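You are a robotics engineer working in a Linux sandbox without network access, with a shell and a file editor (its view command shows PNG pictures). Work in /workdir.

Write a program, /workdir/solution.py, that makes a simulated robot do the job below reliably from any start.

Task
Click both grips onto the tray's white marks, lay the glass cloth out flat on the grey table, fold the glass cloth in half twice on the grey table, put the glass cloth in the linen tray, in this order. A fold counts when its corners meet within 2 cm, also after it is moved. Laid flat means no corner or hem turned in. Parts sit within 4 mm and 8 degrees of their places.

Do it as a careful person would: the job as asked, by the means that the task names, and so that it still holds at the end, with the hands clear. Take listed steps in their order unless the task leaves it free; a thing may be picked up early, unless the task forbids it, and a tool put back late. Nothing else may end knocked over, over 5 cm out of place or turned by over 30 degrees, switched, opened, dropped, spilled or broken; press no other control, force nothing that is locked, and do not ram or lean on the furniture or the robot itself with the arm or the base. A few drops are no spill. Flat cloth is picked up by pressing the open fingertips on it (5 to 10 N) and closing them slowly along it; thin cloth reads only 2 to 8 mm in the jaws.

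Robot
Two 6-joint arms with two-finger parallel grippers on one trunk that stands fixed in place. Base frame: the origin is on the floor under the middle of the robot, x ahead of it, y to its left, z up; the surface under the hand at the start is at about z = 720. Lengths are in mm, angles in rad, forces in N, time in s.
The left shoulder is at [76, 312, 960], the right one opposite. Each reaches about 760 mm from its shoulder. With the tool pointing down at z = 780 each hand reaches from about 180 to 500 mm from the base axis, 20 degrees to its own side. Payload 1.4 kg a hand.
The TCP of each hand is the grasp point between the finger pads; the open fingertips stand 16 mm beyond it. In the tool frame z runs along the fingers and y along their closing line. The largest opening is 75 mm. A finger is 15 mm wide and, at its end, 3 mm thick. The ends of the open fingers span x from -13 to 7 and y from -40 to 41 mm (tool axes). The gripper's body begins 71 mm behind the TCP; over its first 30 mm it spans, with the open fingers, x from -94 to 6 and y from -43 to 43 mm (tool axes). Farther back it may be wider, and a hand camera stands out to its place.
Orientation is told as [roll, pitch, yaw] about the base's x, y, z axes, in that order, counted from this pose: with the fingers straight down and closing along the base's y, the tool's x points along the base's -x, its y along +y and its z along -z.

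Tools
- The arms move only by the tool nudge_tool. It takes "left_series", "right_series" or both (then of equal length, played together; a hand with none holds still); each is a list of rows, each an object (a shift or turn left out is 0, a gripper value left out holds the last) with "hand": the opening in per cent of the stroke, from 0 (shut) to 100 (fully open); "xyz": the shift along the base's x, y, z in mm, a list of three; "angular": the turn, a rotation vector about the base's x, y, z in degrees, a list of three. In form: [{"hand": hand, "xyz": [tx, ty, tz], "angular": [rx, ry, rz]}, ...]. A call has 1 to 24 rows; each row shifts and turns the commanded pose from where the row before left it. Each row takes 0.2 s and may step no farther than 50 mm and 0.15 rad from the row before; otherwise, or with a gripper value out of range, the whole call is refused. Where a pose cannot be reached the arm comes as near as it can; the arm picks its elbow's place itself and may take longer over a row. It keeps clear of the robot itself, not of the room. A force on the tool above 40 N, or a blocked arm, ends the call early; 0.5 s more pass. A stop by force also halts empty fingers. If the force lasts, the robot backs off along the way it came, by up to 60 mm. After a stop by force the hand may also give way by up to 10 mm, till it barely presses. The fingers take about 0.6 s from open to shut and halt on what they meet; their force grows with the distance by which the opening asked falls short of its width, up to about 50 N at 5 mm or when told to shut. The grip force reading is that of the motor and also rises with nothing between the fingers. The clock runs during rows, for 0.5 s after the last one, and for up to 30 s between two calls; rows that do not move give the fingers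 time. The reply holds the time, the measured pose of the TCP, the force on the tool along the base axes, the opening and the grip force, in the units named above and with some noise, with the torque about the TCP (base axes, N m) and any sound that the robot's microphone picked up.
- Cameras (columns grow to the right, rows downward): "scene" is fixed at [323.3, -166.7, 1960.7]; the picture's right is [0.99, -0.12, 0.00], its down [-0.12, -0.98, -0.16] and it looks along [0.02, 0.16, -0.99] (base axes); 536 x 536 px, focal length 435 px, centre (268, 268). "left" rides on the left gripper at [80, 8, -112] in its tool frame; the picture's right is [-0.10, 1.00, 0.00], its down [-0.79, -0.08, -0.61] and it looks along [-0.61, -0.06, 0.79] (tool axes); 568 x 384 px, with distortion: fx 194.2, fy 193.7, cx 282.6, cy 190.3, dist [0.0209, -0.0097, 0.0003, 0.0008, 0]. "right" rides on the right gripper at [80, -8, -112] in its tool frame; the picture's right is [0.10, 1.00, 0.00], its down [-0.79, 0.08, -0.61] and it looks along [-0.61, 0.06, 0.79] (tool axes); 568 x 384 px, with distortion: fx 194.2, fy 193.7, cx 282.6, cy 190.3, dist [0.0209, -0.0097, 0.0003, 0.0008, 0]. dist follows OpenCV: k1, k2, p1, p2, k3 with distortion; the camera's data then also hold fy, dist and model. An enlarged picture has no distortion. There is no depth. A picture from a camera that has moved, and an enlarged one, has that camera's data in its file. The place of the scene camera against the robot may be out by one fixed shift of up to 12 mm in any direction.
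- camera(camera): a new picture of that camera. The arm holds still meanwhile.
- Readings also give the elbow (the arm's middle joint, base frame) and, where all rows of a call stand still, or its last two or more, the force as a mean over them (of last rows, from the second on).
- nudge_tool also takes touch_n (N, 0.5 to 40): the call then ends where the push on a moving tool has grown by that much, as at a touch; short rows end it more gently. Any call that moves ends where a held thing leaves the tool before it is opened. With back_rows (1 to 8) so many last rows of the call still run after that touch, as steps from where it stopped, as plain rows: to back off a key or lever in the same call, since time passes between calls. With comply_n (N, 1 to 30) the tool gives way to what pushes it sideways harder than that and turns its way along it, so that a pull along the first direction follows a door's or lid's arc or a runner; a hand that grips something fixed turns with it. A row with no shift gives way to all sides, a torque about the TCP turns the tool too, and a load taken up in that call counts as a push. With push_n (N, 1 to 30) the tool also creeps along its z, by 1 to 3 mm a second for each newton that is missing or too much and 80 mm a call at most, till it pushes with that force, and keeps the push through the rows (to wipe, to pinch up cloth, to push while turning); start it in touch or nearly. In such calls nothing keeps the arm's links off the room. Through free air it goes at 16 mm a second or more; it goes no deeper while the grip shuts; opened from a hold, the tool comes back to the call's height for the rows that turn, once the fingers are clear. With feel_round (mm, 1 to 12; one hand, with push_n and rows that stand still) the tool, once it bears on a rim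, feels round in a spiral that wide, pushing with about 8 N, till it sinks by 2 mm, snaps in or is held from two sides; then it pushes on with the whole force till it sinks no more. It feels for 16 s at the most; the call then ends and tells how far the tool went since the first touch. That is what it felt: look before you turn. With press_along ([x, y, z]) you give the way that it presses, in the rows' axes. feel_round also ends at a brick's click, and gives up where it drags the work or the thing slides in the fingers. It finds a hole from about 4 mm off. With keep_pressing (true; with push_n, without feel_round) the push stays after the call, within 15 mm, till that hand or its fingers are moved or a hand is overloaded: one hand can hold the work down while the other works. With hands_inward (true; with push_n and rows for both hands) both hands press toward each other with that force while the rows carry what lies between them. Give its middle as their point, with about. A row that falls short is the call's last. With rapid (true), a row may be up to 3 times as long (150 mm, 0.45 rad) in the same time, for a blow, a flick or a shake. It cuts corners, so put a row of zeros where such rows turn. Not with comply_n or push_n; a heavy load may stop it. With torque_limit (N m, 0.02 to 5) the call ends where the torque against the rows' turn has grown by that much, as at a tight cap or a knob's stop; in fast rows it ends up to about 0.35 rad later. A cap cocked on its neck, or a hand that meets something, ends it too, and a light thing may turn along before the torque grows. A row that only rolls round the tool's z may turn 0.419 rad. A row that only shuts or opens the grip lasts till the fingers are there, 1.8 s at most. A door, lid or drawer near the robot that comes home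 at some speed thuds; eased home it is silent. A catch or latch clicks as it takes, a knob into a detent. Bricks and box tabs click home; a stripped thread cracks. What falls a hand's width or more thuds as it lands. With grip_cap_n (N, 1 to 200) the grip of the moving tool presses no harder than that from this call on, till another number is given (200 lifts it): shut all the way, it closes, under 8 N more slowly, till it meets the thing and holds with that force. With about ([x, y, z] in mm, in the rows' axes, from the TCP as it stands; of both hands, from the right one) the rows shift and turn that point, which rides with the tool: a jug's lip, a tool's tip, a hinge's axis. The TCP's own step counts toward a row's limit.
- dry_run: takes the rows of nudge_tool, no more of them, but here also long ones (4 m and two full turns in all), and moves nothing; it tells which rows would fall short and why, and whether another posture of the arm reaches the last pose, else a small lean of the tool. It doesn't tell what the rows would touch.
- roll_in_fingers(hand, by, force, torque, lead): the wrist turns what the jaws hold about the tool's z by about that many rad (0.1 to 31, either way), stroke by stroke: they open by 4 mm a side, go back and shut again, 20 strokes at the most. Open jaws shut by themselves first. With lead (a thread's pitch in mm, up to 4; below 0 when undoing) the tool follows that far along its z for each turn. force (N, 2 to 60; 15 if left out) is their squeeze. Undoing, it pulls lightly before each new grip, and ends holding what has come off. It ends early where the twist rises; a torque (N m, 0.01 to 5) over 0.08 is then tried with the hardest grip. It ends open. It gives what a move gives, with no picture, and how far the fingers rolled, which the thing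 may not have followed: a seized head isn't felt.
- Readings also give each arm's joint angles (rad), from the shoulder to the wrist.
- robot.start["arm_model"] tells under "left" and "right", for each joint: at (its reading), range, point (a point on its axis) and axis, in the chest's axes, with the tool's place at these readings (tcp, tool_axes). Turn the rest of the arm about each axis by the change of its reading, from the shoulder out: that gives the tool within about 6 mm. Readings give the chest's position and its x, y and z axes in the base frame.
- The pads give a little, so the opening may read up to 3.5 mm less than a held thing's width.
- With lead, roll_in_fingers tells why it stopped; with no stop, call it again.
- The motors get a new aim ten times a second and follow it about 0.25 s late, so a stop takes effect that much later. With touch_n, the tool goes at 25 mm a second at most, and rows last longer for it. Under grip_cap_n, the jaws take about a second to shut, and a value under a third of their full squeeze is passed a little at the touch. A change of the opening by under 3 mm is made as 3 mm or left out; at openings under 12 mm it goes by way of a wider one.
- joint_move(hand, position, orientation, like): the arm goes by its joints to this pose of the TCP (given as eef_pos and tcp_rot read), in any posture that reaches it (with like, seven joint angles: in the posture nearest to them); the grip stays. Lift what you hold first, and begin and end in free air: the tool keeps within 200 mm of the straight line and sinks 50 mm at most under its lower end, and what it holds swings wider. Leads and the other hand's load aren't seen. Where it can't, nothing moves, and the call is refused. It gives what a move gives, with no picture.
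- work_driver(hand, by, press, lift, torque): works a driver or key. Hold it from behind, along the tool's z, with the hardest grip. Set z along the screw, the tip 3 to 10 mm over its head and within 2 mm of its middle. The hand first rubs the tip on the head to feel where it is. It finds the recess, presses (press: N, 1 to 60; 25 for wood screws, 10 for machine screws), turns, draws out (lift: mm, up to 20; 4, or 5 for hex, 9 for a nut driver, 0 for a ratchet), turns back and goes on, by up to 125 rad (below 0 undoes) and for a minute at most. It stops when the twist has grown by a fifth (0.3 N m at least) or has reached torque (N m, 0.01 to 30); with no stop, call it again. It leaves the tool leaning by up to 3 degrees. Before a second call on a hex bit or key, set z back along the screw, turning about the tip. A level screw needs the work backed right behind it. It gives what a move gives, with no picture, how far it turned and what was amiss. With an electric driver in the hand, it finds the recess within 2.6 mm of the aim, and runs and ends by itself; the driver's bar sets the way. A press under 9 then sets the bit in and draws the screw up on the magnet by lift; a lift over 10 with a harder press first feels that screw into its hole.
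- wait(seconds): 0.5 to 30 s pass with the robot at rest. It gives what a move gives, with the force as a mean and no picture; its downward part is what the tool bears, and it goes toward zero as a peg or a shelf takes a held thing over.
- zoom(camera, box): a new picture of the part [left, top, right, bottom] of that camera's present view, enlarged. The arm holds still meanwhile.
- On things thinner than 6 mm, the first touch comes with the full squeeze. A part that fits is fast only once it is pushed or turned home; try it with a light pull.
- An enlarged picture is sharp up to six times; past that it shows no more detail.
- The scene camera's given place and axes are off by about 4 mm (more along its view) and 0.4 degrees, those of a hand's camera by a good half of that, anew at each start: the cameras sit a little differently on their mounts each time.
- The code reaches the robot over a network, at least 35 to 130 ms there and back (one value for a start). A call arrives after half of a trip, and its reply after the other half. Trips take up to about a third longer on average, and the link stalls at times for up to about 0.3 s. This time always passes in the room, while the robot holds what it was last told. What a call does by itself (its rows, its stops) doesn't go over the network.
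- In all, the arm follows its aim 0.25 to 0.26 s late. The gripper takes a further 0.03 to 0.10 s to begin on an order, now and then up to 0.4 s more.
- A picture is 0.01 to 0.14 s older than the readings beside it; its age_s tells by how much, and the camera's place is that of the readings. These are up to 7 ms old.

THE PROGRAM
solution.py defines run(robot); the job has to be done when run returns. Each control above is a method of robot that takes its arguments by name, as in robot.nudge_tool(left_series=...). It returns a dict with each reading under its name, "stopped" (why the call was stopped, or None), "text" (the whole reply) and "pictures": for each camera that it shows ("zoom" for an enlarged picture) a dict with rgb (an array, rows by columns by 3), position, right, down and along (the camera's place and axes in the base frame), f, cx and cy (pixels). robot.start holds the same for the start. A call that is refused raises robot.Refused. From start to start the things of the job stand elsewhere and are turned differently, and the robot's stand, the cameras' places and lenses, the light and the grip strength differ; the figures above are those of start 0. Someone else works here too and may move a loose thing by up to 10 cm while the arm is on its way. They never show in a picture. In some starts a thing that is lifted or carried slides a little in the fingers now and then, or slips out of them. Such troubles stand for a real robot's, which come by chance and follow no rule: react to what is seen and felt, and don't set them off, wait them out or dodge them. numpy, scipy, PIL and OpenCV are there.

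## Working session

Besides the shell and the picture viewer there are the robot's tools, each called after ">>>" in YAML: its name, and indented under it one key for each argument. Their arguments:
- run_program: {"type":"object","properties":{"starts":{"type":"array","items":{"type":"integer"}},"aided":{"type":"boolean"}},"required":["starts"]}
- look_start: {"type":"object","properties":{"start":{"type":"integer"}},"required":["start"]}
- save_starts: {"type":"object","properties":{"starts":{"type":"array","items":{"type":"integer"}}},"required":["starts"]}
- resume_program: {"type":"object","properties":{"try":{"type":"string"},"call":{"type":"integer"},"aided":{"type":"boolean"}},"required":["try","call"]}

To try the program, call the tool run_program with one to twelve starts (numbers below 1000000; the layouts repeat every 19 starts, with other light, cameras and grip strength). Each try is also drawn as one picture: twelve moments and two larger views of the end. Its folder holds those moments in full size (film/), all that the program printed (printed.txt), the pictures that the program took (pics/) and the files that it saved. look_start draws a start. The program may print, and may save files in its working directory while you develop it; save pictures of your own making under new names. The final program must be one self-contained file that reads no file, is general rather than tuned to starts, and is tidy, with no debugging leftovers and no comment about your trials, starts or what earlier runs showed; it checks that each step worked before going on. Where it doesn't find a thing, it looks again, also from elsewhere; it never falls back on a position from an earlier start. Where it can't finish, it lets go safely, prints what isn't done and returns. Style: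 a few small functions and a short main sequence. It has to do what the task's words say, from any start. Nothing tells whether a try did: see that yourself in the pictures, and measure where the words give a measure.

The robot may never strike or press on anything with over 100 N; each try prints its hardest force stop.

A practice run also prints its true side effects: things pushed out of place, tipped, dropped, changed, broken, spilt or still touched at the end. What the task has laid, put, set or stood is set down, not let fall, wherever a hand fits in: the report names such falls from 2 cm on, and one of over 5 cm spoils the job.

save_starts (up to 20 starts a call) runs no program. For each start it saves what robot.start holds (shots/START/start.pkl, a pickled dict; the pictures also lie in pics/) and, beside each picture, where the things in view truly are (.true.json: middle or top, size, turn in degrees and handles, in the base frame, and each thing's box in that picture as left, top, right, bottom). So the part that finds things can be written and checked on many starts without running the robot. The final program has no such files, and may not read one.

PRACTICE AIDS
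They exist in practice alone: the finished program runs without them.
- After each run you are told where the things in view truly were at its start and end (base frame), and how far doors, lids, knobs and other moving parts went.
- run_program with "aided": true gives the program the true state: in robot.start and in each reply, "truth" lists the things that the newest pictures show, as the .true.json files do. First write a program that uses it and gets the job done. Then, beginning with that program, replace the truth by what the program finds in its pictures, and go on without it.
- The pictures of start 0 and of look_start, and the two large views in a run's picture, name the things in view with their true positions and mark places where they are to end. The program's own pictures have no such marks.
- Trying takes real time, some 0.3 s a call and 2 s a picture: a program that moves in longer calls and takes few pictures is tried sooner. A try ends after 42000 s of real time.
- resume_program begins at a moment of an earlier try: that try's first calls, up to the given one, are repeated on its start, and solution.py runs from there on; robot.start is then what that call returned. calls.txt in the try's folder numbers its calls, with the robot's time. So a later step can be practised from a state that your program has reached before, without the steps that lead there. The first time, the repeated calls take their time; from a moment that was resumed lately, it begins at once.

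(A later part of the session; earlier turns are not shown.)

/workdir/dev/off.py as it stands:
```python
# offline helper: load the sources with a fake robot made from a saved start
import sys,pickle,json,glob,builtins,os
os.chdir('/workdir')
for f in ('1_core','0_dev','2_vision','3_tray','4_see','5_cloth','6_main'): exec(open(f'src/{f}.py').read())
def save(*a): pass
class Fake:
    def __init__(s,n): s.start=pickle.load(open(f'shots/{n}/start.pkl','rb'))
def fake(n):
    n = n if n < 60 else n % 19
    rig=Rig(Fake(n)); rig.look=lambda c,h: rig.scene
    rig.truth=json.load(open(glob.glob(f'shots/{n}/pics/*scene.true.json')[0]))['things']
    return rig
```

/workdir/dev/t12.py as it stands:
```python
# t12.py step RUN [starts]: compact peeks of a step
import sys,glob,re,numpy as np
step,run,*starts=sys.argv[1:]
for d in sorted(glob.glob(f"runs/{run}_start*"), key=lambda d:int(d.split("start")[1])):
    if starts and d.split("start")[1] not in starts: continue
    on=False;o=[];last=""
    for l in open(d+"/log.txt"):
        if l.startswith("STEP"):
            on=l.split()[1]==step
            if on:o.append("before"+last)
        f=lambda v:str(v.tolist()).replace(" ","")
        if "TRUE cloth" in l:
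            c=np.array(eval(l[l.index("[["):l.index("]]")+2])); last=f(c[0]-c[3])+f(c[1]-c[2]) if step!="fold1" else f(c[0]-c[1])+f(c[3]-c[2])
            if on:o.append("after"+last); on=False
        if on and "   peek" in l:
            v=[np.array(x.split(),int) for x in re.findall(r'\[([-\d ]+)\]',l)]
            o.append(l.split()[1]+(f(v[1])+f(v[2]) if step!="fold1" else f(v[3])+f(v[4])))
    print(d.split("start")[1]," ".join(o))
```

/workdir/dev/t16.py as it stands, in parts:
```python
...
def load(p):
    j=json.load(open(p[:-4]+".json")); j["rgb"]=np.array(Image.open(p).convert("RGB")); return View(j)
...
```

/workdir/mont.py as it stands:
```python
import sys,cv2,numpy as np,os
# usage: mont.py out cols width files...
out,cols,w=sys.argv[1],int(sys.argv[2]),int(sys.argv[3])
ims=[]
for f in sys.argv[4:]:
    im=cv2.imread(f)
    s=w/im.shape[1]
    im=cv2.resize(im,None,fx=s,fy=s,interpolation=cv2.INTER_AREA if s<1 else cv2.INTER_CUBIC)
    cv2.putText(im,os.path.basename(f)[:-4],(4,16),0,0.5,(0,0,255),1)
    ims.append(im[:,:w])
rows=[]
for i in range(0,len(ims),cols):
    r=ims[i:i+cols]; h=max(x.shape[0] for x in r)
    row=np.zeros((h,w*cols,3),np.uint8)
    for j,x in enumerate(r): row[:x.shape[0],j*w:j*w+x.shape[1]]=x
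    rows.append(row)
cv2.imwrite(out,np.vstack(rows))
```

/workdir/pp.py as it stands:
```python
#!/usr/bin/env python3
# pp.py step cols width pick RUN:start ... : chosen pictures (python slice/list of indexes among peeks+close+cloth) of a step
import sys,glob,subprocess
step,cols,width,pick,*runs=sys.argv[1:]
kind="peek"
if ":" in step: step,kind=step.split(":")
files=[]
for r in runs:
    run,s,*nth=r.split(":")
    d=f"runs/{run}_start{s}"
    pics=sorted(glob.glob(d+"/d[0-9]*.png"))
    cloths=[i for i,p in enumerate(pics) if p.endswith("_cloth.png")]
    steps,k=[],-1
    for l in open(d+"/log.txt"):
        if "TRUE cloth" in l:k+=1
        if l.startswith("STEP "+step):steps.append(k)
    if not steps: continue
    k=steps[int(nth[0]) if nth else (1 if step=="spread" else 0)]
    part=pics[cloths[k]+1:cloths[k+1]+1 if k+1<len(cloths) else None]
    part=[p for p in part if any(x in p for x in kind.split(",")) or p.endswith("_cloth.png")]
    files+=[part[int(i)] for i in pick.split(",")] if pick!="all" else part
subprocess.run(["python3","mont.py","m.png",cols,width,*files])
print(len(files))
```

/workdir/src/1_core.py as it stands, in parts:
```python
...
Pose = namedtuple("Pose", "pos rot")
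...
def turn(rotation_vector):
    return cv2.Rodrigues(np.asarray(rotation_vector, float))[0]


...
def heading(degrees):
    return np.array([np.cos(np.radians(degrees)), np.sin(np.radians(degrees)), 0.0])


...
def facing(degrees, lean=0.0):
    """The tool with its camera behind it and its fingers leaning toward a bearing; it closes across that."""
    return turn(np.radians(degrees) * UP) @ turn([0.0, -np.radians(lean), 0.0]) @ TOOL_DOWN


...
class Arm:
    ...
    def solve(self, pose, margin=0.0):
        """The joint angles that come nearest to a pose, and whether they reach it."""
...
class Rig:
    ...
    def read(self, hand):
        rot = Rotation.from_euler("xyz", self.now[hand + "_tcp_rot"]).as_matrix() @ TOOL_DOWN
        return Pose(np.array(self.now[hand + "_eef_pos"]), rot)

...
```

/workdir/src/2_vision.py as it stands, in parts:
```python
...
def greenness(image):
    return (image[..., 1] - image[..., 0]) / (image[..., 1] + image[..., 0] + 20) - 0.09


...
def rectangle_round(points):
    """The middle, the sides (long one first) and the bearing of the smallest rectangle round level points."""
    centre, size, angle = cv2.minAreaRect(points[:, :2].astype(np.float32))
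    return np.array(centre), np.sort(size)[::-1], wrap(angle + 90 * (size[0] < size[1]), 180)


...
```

View /workdir/m.png

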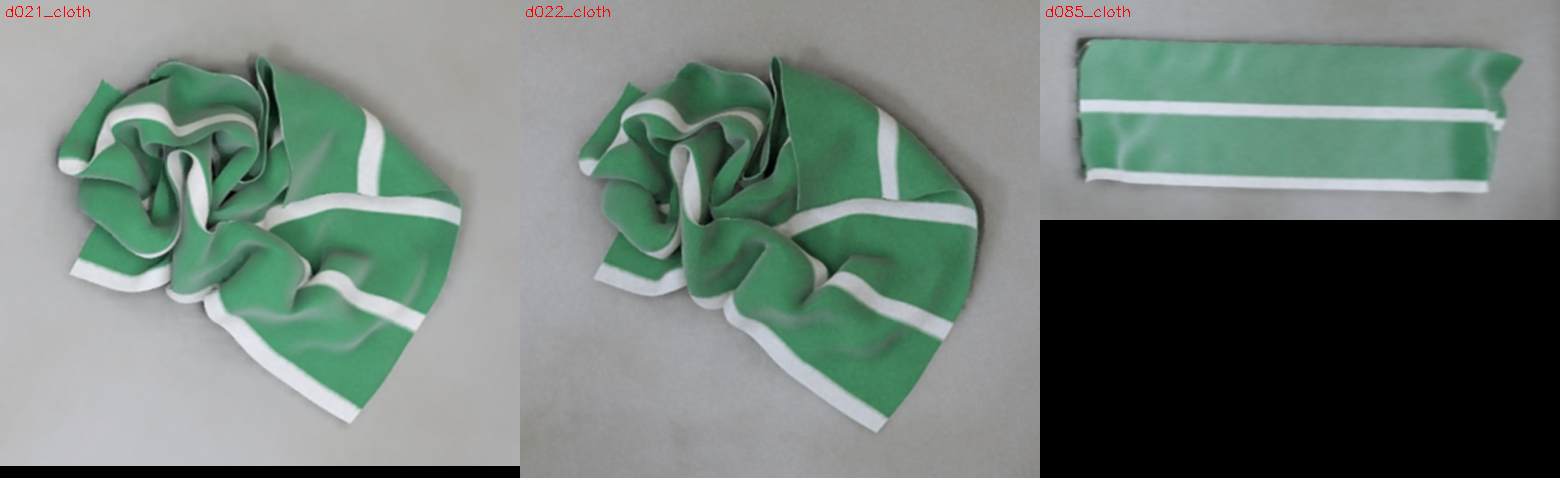

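```bash
cd /workdir && grep -c "leant" runs/16[345]_start*/log.txt | grep -v ":0"; grep -n "leant\|near right\|fingers" runs/165_start92/log.txt | head -30 | cut -c1-200; cat runs/165_start92/pics/000_scene.json; python3 mont.py m.png 3 520 $(ls runs/165_start88/d*_close.png | tail -1) $(ls runs/165_start92/d*_close.png | tail -1) runs/165_start92/film/11*.png
```

```text
runs/165_start92/log.txt:26
50:   fingers left 1.25 0.8285123966942148 5.041666666666667
52:   fingers left -0.25 0.012 5.208333333333333
54:   fingers right 2.0 -0.2799145299145299 4.875
57:   fingers right 0.75 -0.1934782608695652 4.791666666666667
59:   note: 120.3 ['the right forearm leant on something, up to 16 N']
61:   note: 121.7 ['the right forearm leant on something, up to 18 N']
62:   note: 123.9 ['the right forearm leant on something, up to 17 N']
64:   note: 124.7 ['the right forearm leant on something, up to 14 N']
65:   note: 126.0 ['the right forearm leant on something, up to 13 N']
66:   note: 126.8 ['the right forearm leant on something, up to 12 N']
67:   note: 127.8 ['the right forearm leant on something, up to 13 N']
68:   note: 128.7 ['the right forearm leant on something, up to 13 N']
69:   note: 132.1 ['the right forearm leant on something, up to 14 N']
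70:   note: 132.8 ['the right forearm leant on something, up to 11 N']
71:   note: 133.6 ['the right forearm leant on something, up to 12 N']
72:   note: 134.7 ['the right forearm leant on something, up to 10 N']
73:   note: 135.7 ['the right forearm leant on something, up to 6 N']
74:   note: 136.7 ['the right forearm leant on something, up to 8 N']
75:   note: 139.7 ['the right forearm leant on something, up to 9 N']
83:   note: 141.8 ['the right forearm leant on something, up to 9 N']
84:   note: 144.8 ['the right forearm leant on something, up to 8 N']
85:   near right [(0.94, [-18.3, -69.2], -12, 'left', True), (0.83, [9.7, -9.6], -21, 'left', False)]
87:   note: 151.3 ['the right forearm leant on something, up to 10 N']
94:   note: 153.0 ['the right forearm leant on something, up to 12 N']
95:   note: 156.3 ['the right forearm leant on something, up to 5 N']
96:   near right [(0.93, [-19.7, -70.3], -9, 'left', True), (0.83, [8.0, -9.4], -18, 'left', False)]
98:   note: 163.0 ['the right forearm leant on something, up to 11 N']
105:   note: 164.7 ['the right forearm leant on something, up to 10 N']
106:   note: 167.7 ['the right forearm leant on something, up to 8 N']
107:   near right [(0.94, [-17.1, -69.5], -15, 'left', True), (0.83, [9.3, -10.5], -21, 'left', False)]
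{"position": [260.4, -159.8, 1982.0], "right": [0.9965, 0.0834, 0.0], "down": [0.0819, -0.9789, -0.1874], "along": [-0.0156, 0.1868, -0.9823], "f": 401.6, "cx": 268.0, "cy": 268.0, "age_s": 0.028}
```

View /workdir/m.png

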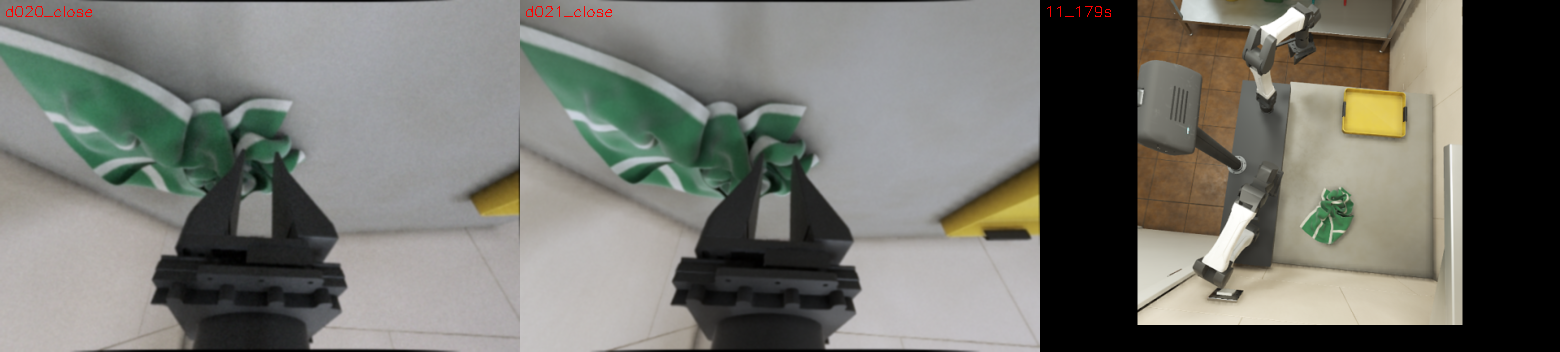

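View /workdir/runs/165_start92/film.png

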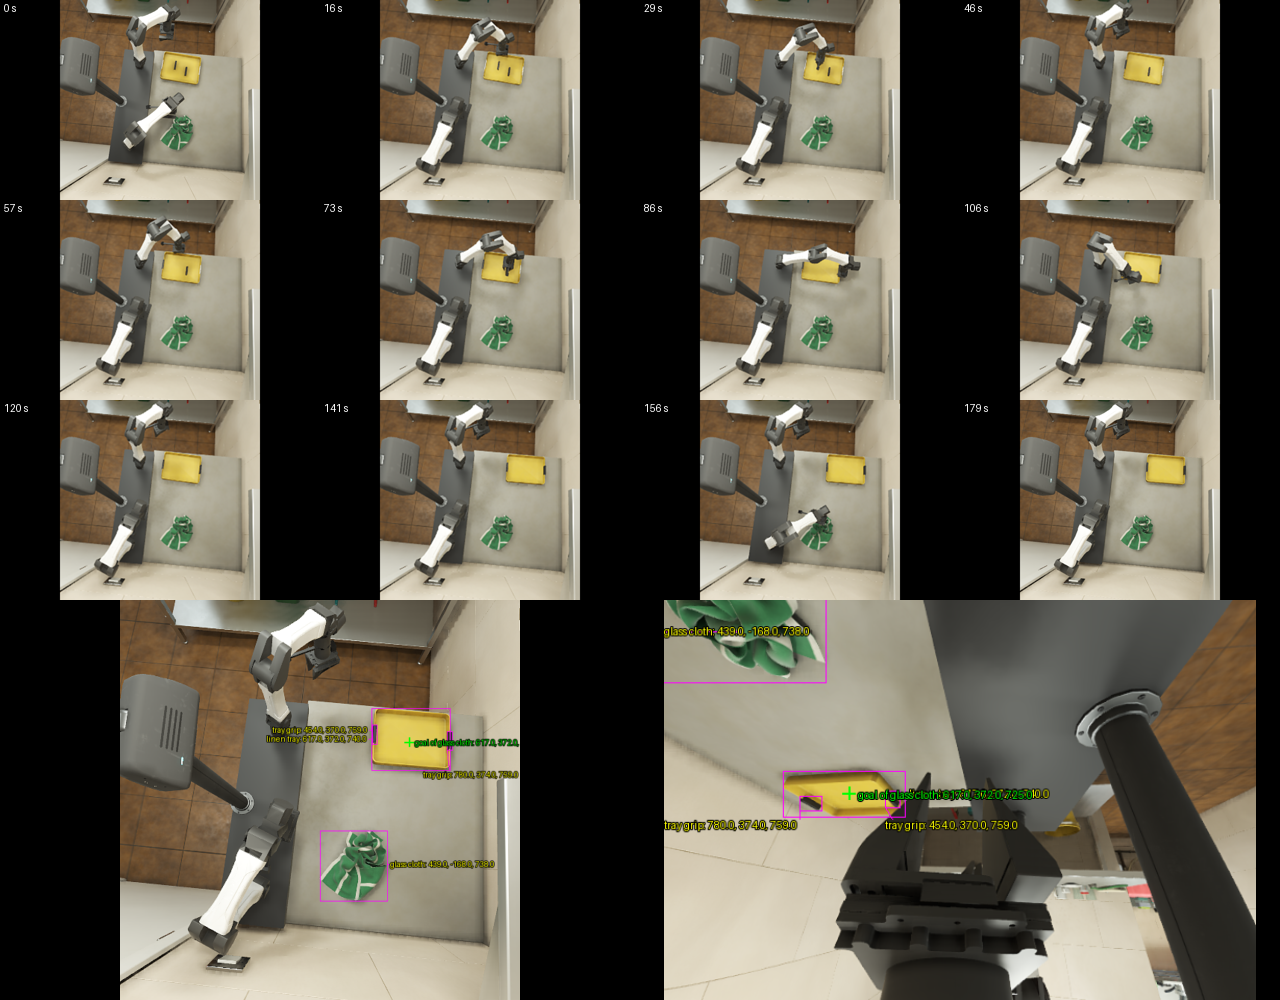

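```bash
cd /workdir && cat > /tmp/t.py <<'E'
exec(open('/workdir/dev/off.py').read())
print=builtins.print
rig=fake(0); arm=rig.arms["right"]
def pts(j):
    rot, shift, points = np.eye(3), np.zeros(3), []
    for axis, point, angle in zip(arm.axes, arm.points, j - arm.home):
        points.append(rot @ point + shift); step = turn(axis * angle)
        shift, rot = shift + rot @ (point - step @ point), rot @ step
    return np.array(points)
print(np.degrees(arm.low),np.degrees(arm.high))
for p,f,l in (((130,-80,1010),75,25),((130,-80,1010),75,10),((130,-80,1010),75,0),((130,-80,980),75,0),((140,-40,1010),75,25),((140,-60,990),72,10),((140,-20,1010),75,25)):
    j,ok=arm.solve(Pose(np.array(p,float),facing(f,l)),0.08); P=pts(j); print(p,f,l,ok,np.degrees(j),"elbow",P[2],"wrist",P[3],P[4])
print([ (fake(n).arms["right"].points[0].round().tolist(), fake(n).now["chest position"]) for n in (0,1,2,3,20,21)])
E
python3 /tmp/t.py; python3 - <<'E'
import pickle
s=pickle.load(open('/workdir/shots/0/start.pkl','rb')); print(s['text'][:1500])
E
```

```text
[-148.  -88.    2.  -88.    2. -118.] [173. 118. 175.  88. 178. 118.]
(130, -80, 1010) 75 25 True [ 71.9 -22.1 116.3  60.8  88.7  -2.8] elbow [  35.4 -375.5 1204.4] wrist [ 112.5 -139.1 1246.4] [ 133.2  -75.3 1196. ]
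(130, -80, 1010) 75 10 True [ 72.5  -8.2 104.4  73.8  89.6  -2.5] elbow [  54.8 -316.7 1221.2] wrist [ 129.9  -78.3 1254.3] [ 145.5  -28.9 1188.2]
(130, -80, 1010) 75 0 True [72.8  0.9 96.9 82.3 90.  -2.2] elbow [  67.2 -277.  1223.8] wrist [ 141.4  -37.5 1250.3] [ 153.1    0.2 1176.3]
(130, -80, 980) 75 0 True [ 72.8   0.6 104.   75.4  90.   -2.2] elbow [  66.7 -278.3 1223.9] wrist [ 141.4  -37.5 1220.3] [ 153.1    0.2 1146.3]
(140, -40, 1010) 75 25 True [ 72.6 -13.2 110.2  58.   89.   -2.1] elbow [  48.1 -338.2 1216.9] wrist [ 122.8  -99.2 1246.4] [ 142.8  -35.2 1196. ]
(140, -60, 990) 72 10 True [ 71.6  -3.8 105.   68.7  89.9  -0.4] elbow [  60.9 -297.5 1223.3] wrist [ 140.4  -58.5 1234.3] [ 156.8   -9.3 1168.2]
(140, -20, 1010) 75 25 True [ 73.9  -9.  106.9  57.1  89.6  -1. ] elbow [  54.1 -320.5 1220.6] wrist [ 123.5  -79.4 1246.3] [ 142.1  -15.  1196. ]
[([60.0, -300.0, 919.0], [-0.0, 0.0, 959.9]), ([60.0, -300.0, 919.0], [0.0, 0.1, 959.9]), ([60.0, -300.0, 919.0], [-0.1, -0.1, 960.1]), ([60.0, -300.0, 919.0], [-0.1, -0.0, 960.1]), ([60.0, -300.0, 919.0], [-0.2, 0.0, 960.2]), ([60.0, -300.0, 919.0], [-0.1, 0.1, 960.1])]
t: 0.0
left_eef_pos: [321.9, 528.7, 944.0]
left_tcp_rot: [0.014, 0.001, 0.002]
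left_contact_force: [0.5, 0.2, 0.0]
left_ft_torque: [0.01, 0.02, -0.02]
left_grip_width: 75.0
left_grip_force: 0.0
left_joint angles: [-0.637, 0.424, 0.0, 1.452, 1.258, 1.583, -0.635]
left_elbow: [163.0, 375.9, 1201.0]
right_eef_pos: [310.0, -124.3, 976.6]
right_tcp_rot: [0.004, 0.0, -0.002]
right_contact_force: [-0.2, -0.1, -0.4]
right_ft_torque: [-0.01, 0.02, 0.0]
right_grip_width: 75.0
right_grip_force: 0.1
right_joint angles: [0.538, 0.267, 0.0, 1.534, 1.337, 1.569, 0.538]
right_elbow: [137.0, -254.0, 1215.1]
chest position: [-0.0, 0.0, 959.9]
chest axes: [[1.0, 0.0, 0.0], [0.0, 1.0, 0.0], [0.0, 0.0, 1.0]]
```

```bash
cd /workdir && grep -c "leant" runs/1[2-6]*_start*/log.txt | grep -v ":0"; python3 dev/t12.py stow 165 82 83 90 85 91 93 | cut -c1-200; cat > /tmp/t.py <<'E'
exec(open('/workdir/dev/off.py').read())
print=builtins.print
for run in ("163","164","165"):
  for d in sorted(glob.glob(f"runs/{run}_start*")):
    for p in sorted(glob.glob(d+"/d*_cloth.png")):
        im=cv2.imread(p)[::-1,::-1,::-1].astype(np.float32)
        if im.shape[1]>560 and im.shape[0]<290:
            g=ndimage.binary_opening(greenness(im)>0,iterations=2); P=np.argwhere(g).astype(float); c,s,l=rectangle_round(P)
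            w=heading(l)[:2]; w=w*np.sign(w[1]); a=(P-c)@w; b=(P-c)@[w[1],-w[0]]
            e=[a[abs(b-k)<1].min()+s[0]/2 for k in range(-70,71,4) if (abs(b-k)<1).sum()>300]
            wd=[l.split()[2] for l in open(d+"/log.txt").read().split("STEP fold2")[1].split("\n") if "pinched" in l][0]
            print(d[5:],s,round(np.median(e),1),wd); break
E
python3 /tmp/t.py
```

```text
runs/148_start48/log.txt:1
runs/148_start49/log.txt:4
runs/148_start52/log.txt:1
runs/148_start53/log.txt:1
runs/148_start55/log.txt:8
runs/149_start55/log.txt:3
runs/165_start92/log.txt:26
82 before[-1,3,-4][9,2,-7] under[-1,3,-4][9,2,-7] up[-1,5,0][9,4,-6] shut[1,5,-1][12,7,-10] hang[28,8,11][35,-3,7] low[18,-3,16][32,-9,15] after[18,-3,-2][19,-11,-5]
83 before[-4,0,-2][-3,-6,-9] under[-4,0,-2][-3,-6,-9] up[-4,1,-3][-3,-2,-10] shut[-8,2,-6][-2,10,-27] hang[9,12,0][57,29,7] low[5,5,3][38,1,24] after[22,4,-1][23,3,-8]
85 before[-2,2,-3][-3,-4,-7] under[-2,2,-3][-3,-4,-7] up[-2,1,-2][-3,-1,-14] shut[-3,6,-10][-4,9,-29] hang[17,11,3][48,17,1] low[23,7,5][50,17,-1] after[-2,3,-1][2,2,-5]
90 before[-8,2,-3][0,-5,-7] under[-8,2,-3][0,-5,-7] up[-8,3,-2][0,-1,-14] shut[-7,7,-6][2,4,-21] hang[40,10,3][63,17,7] low[17,0,11][35,-3,10] after[17,3,-2][16,-3,-5]
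91 before[-5,-2,-1][-3,-7,-1] under[-5,-2,-1][-3,-7,-1] up[-5,-1,-2][-4,-4,-5] shut[-7,-2,-5][1,-7,-16] hang[17,-3,-1][66,-36,-22] low[7,3,-3][27,-8,-8] after[-1,4,-1][2,-2,-5]
93 before[-16,-9,5][-18,-12,1] under[-16,-9,5][-18,-12,1] up[-17,-11,-8][-20,-12,-12] shut[-17,-9,-12][-19,-9,-22] hang[-7,14,-13][84,-31,-49] low[23,22,-7][58,-28,-26] after[-6,15,-11][-20,-32,-23]
163_start63 [496.1 159.7] 3.8 [5.6]
163_start64 [495.3 158.2] 1.6 [3.9]
163_start65 [501. 151.] 4.0 [4.5]
163_start67 [494.1 154.6] 3.3 [4.0]
163_start68 [495.1 155.3] 3.4 [3.5]
163_start70 [499. 160.] 2.0 [4.1]
163_start71 [499.6 152.1] 4.5 [4.1]
163_start73 [497.  155.6] 4.7 [3.7]
163_start76 [497.6 153.2] 6.2 [3.9]
163_start77 [496.3 155.8] 2.1 [4.3]
163_start78 [499.  157.7] 1.6 [4.0]
164_start61 [499.  155.8] 4.8 [4.5]
164_start63 [496.4 157.5] 1.9 [4.5]
164_start64 [499.1 157.9] 3.2 [5.5]
164_start65 [501.6 150.7] 3.5 [4.2]
164_start70 [500. 160.] 1.0 [4.1]
164_start71 [500.5 150.6] 5.3 [3.8]
164_start73 [498.7 155.6] 5.1 [4.8]
164_start76 [499.1 151.2] 7.0 [5.1]
164_start78 [500.  157.8] 1.7 [4.6]
164_start79 [499.2 152.9] 2.3 [4.2]
164_start80 [501.7 150. ] 5.7 [4.2]
164_start81 [499. 153.] 3.0 [3.8]
165_start82 [498.7 154.8] 4.9 [4.2]
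165_start83 [499. 157.] 3.0 [4.7]
165_start84 [498.2 154.8] 1.9 [4.0]
165_start85 [499.1 153.7] 3.6 [4.7]
165_start86 [495. 155.] 4.5 [4.8]
165_start87 [496.5 154.5] 3.2 [4.6]
165_start89 [512.4 156.1] 20.9 [2.4]
165_start90 [498.1 157. ] 1.4 [4.0]
165_start91 [505.9 156.8] 5.5 [4.2]
165_start93 [495. 155.] 3.0 [4.4]
```

```bash
cd /workdir && ./pp.py stow 6 320 all 165:82 165:83 165:85 165:91 165:93
```

```text
30
```

View /workdir/m.png

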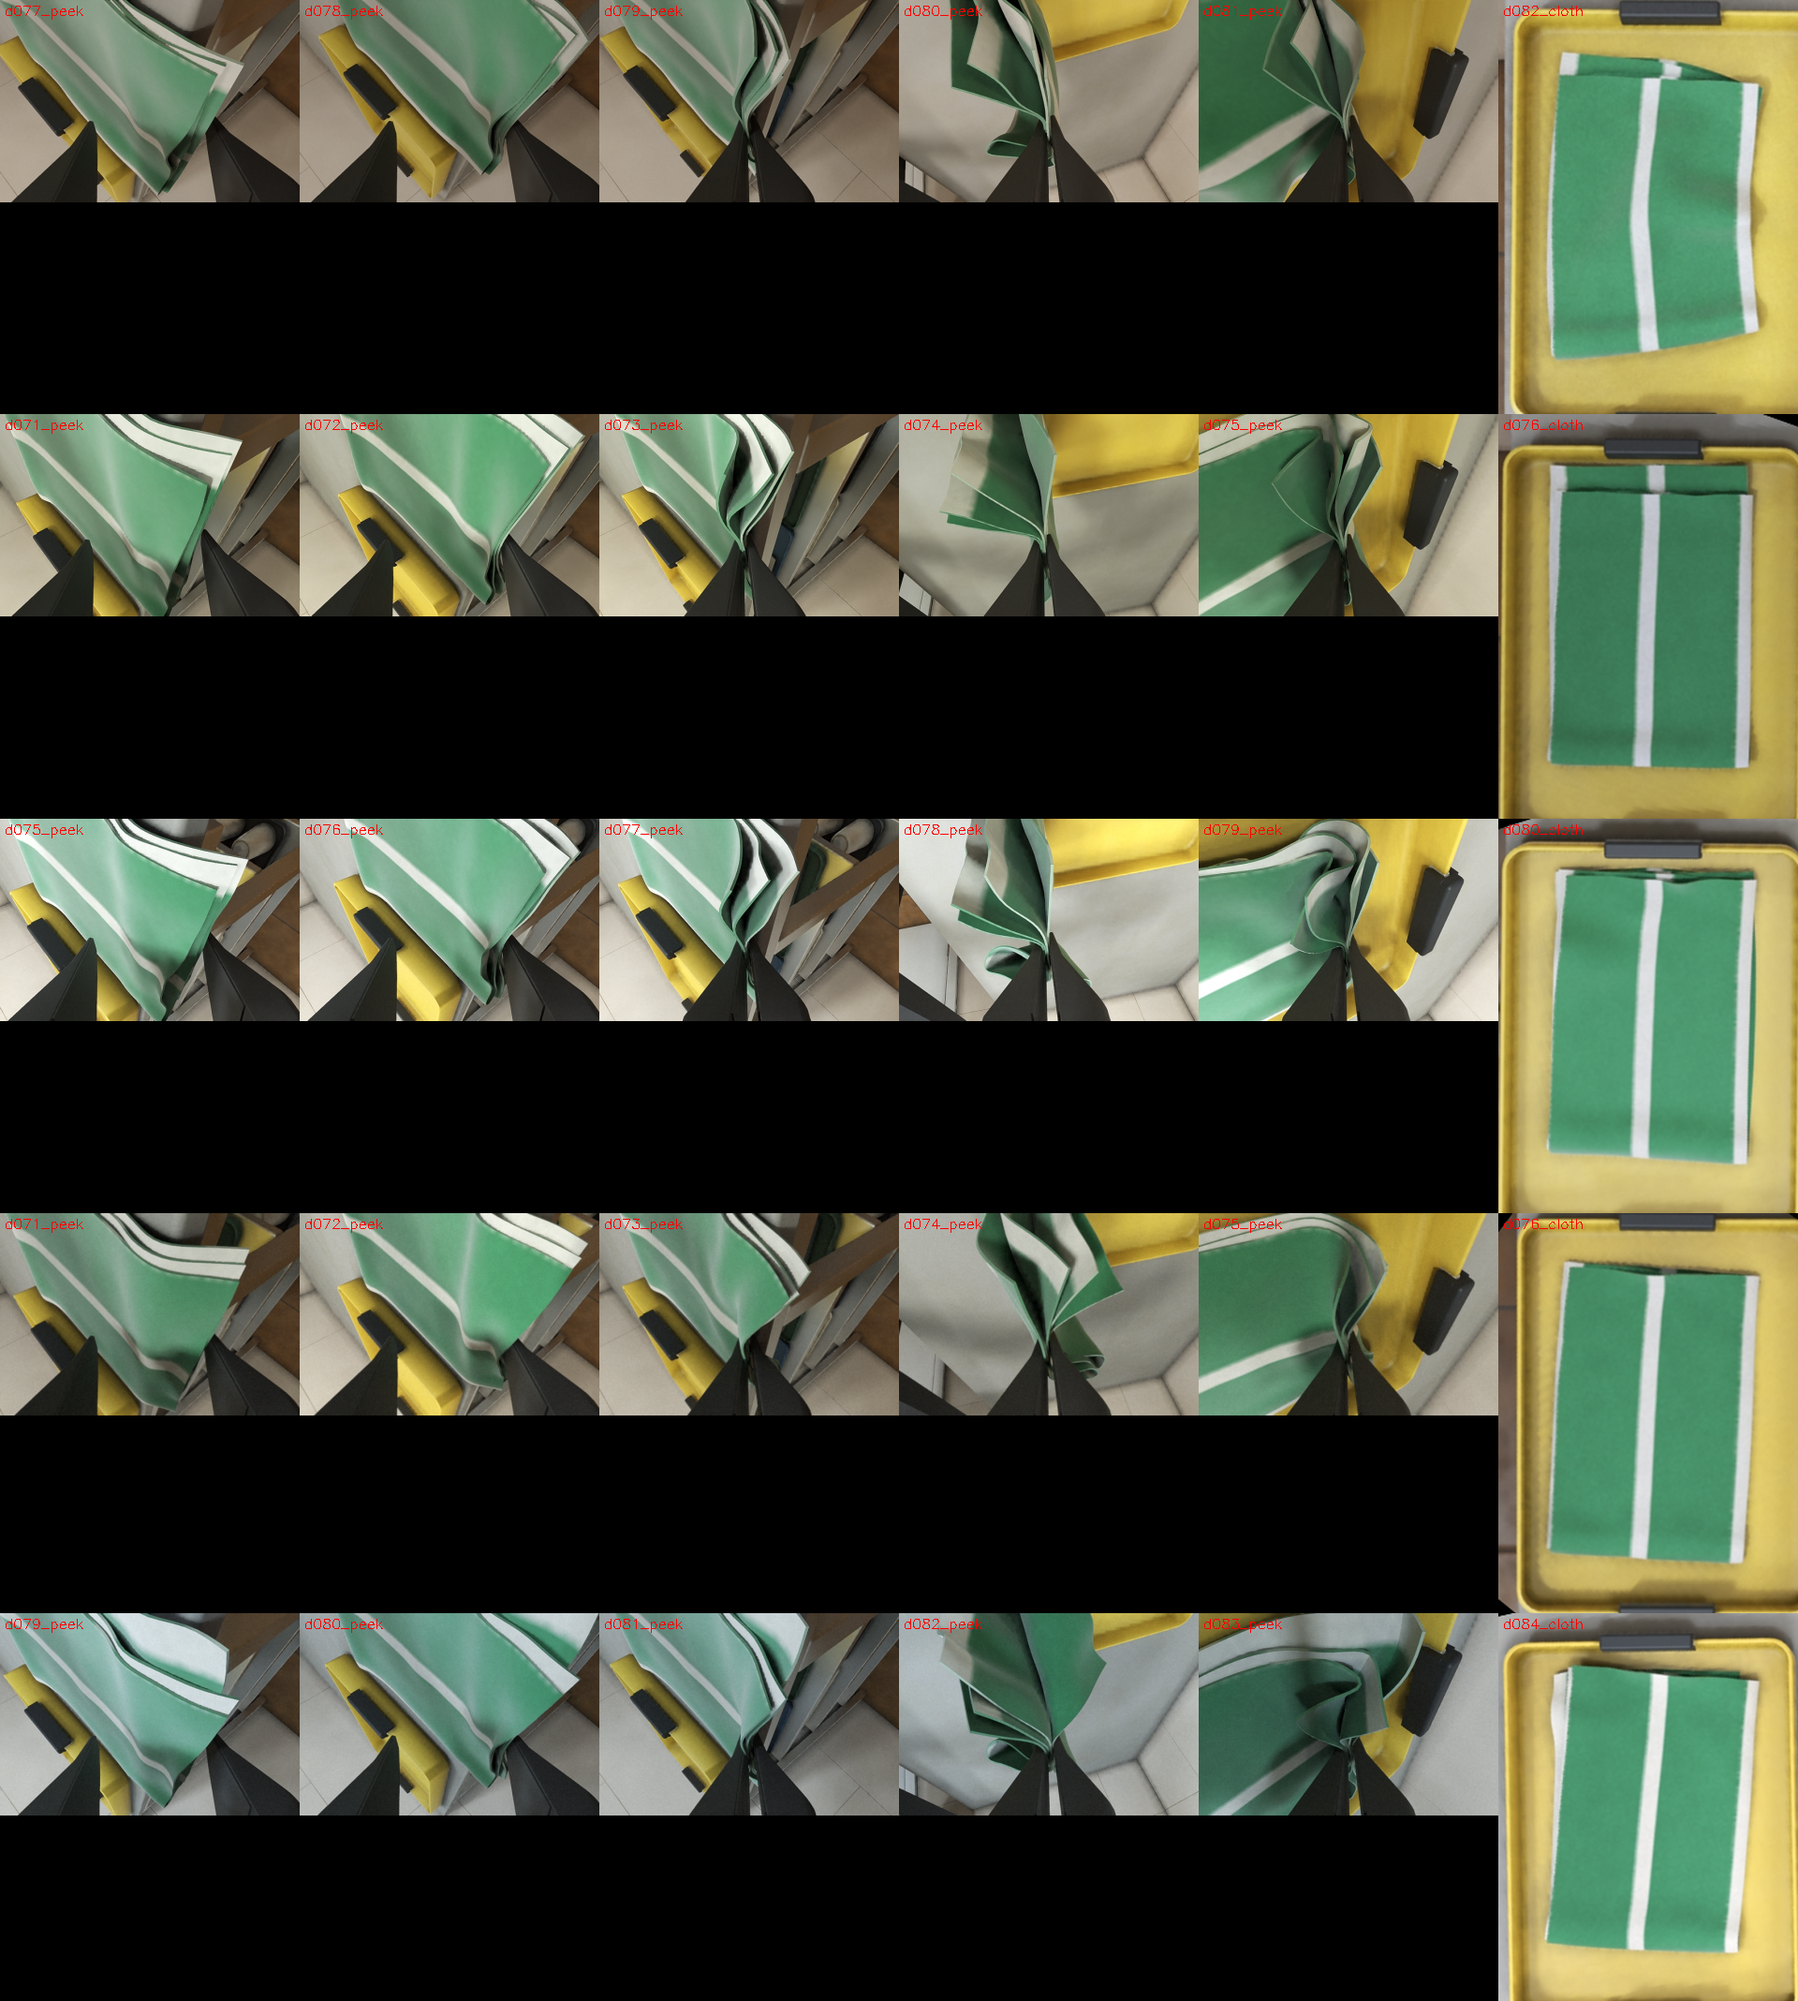

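```bash
cd /workdir; grep -h leant runs/14[89]_start*/log.txt | cut -c1-120 | head -5; for s in 82 83 90; do t=$(awk '/^STATE/{t=$2} /^STEP stow/{print t; exit}' runs/165_start$s/log.txt); awk -v t=$t '$2>=t-1.2 && $2<=t+0.1' runs/165_start$s/calls.txt | cut -c1-40 | tr '\n' ';'; echo; done
```

```text
   note: 337.4 ['the right forearm leant on something, up to 15 N', 'stopped in row 12 (right hand): the arm was blocked
   note: 384.4 ['the right forearm leant on something, up to 41 N', 'hardest press of base, trunk or arm so far: 40 N', 
   note: 385.6 ['the right forearm leant on something, up to 4 N', 'hardest press of base, trunk or arm so far: 40 N']
   note: 386.6 ['the right forearm leant on something, up to 5 N', 'hardest press of base, trunk or arm so far: 40 N']
   note: 390.5 ['the right forearm leant on something, up to 4 N', 'hardest press of base, trunk or arm so far: 40 N']
447 419.6 s nudge_tool;448 419.6 s zoom;449 419.7 s zoom;
418 386.0 s nudge_tool;419 386.1 s zoom;420 386.1 s zoom;
458 447.3 s nudge_tool;459 447.4 s zoom;
```

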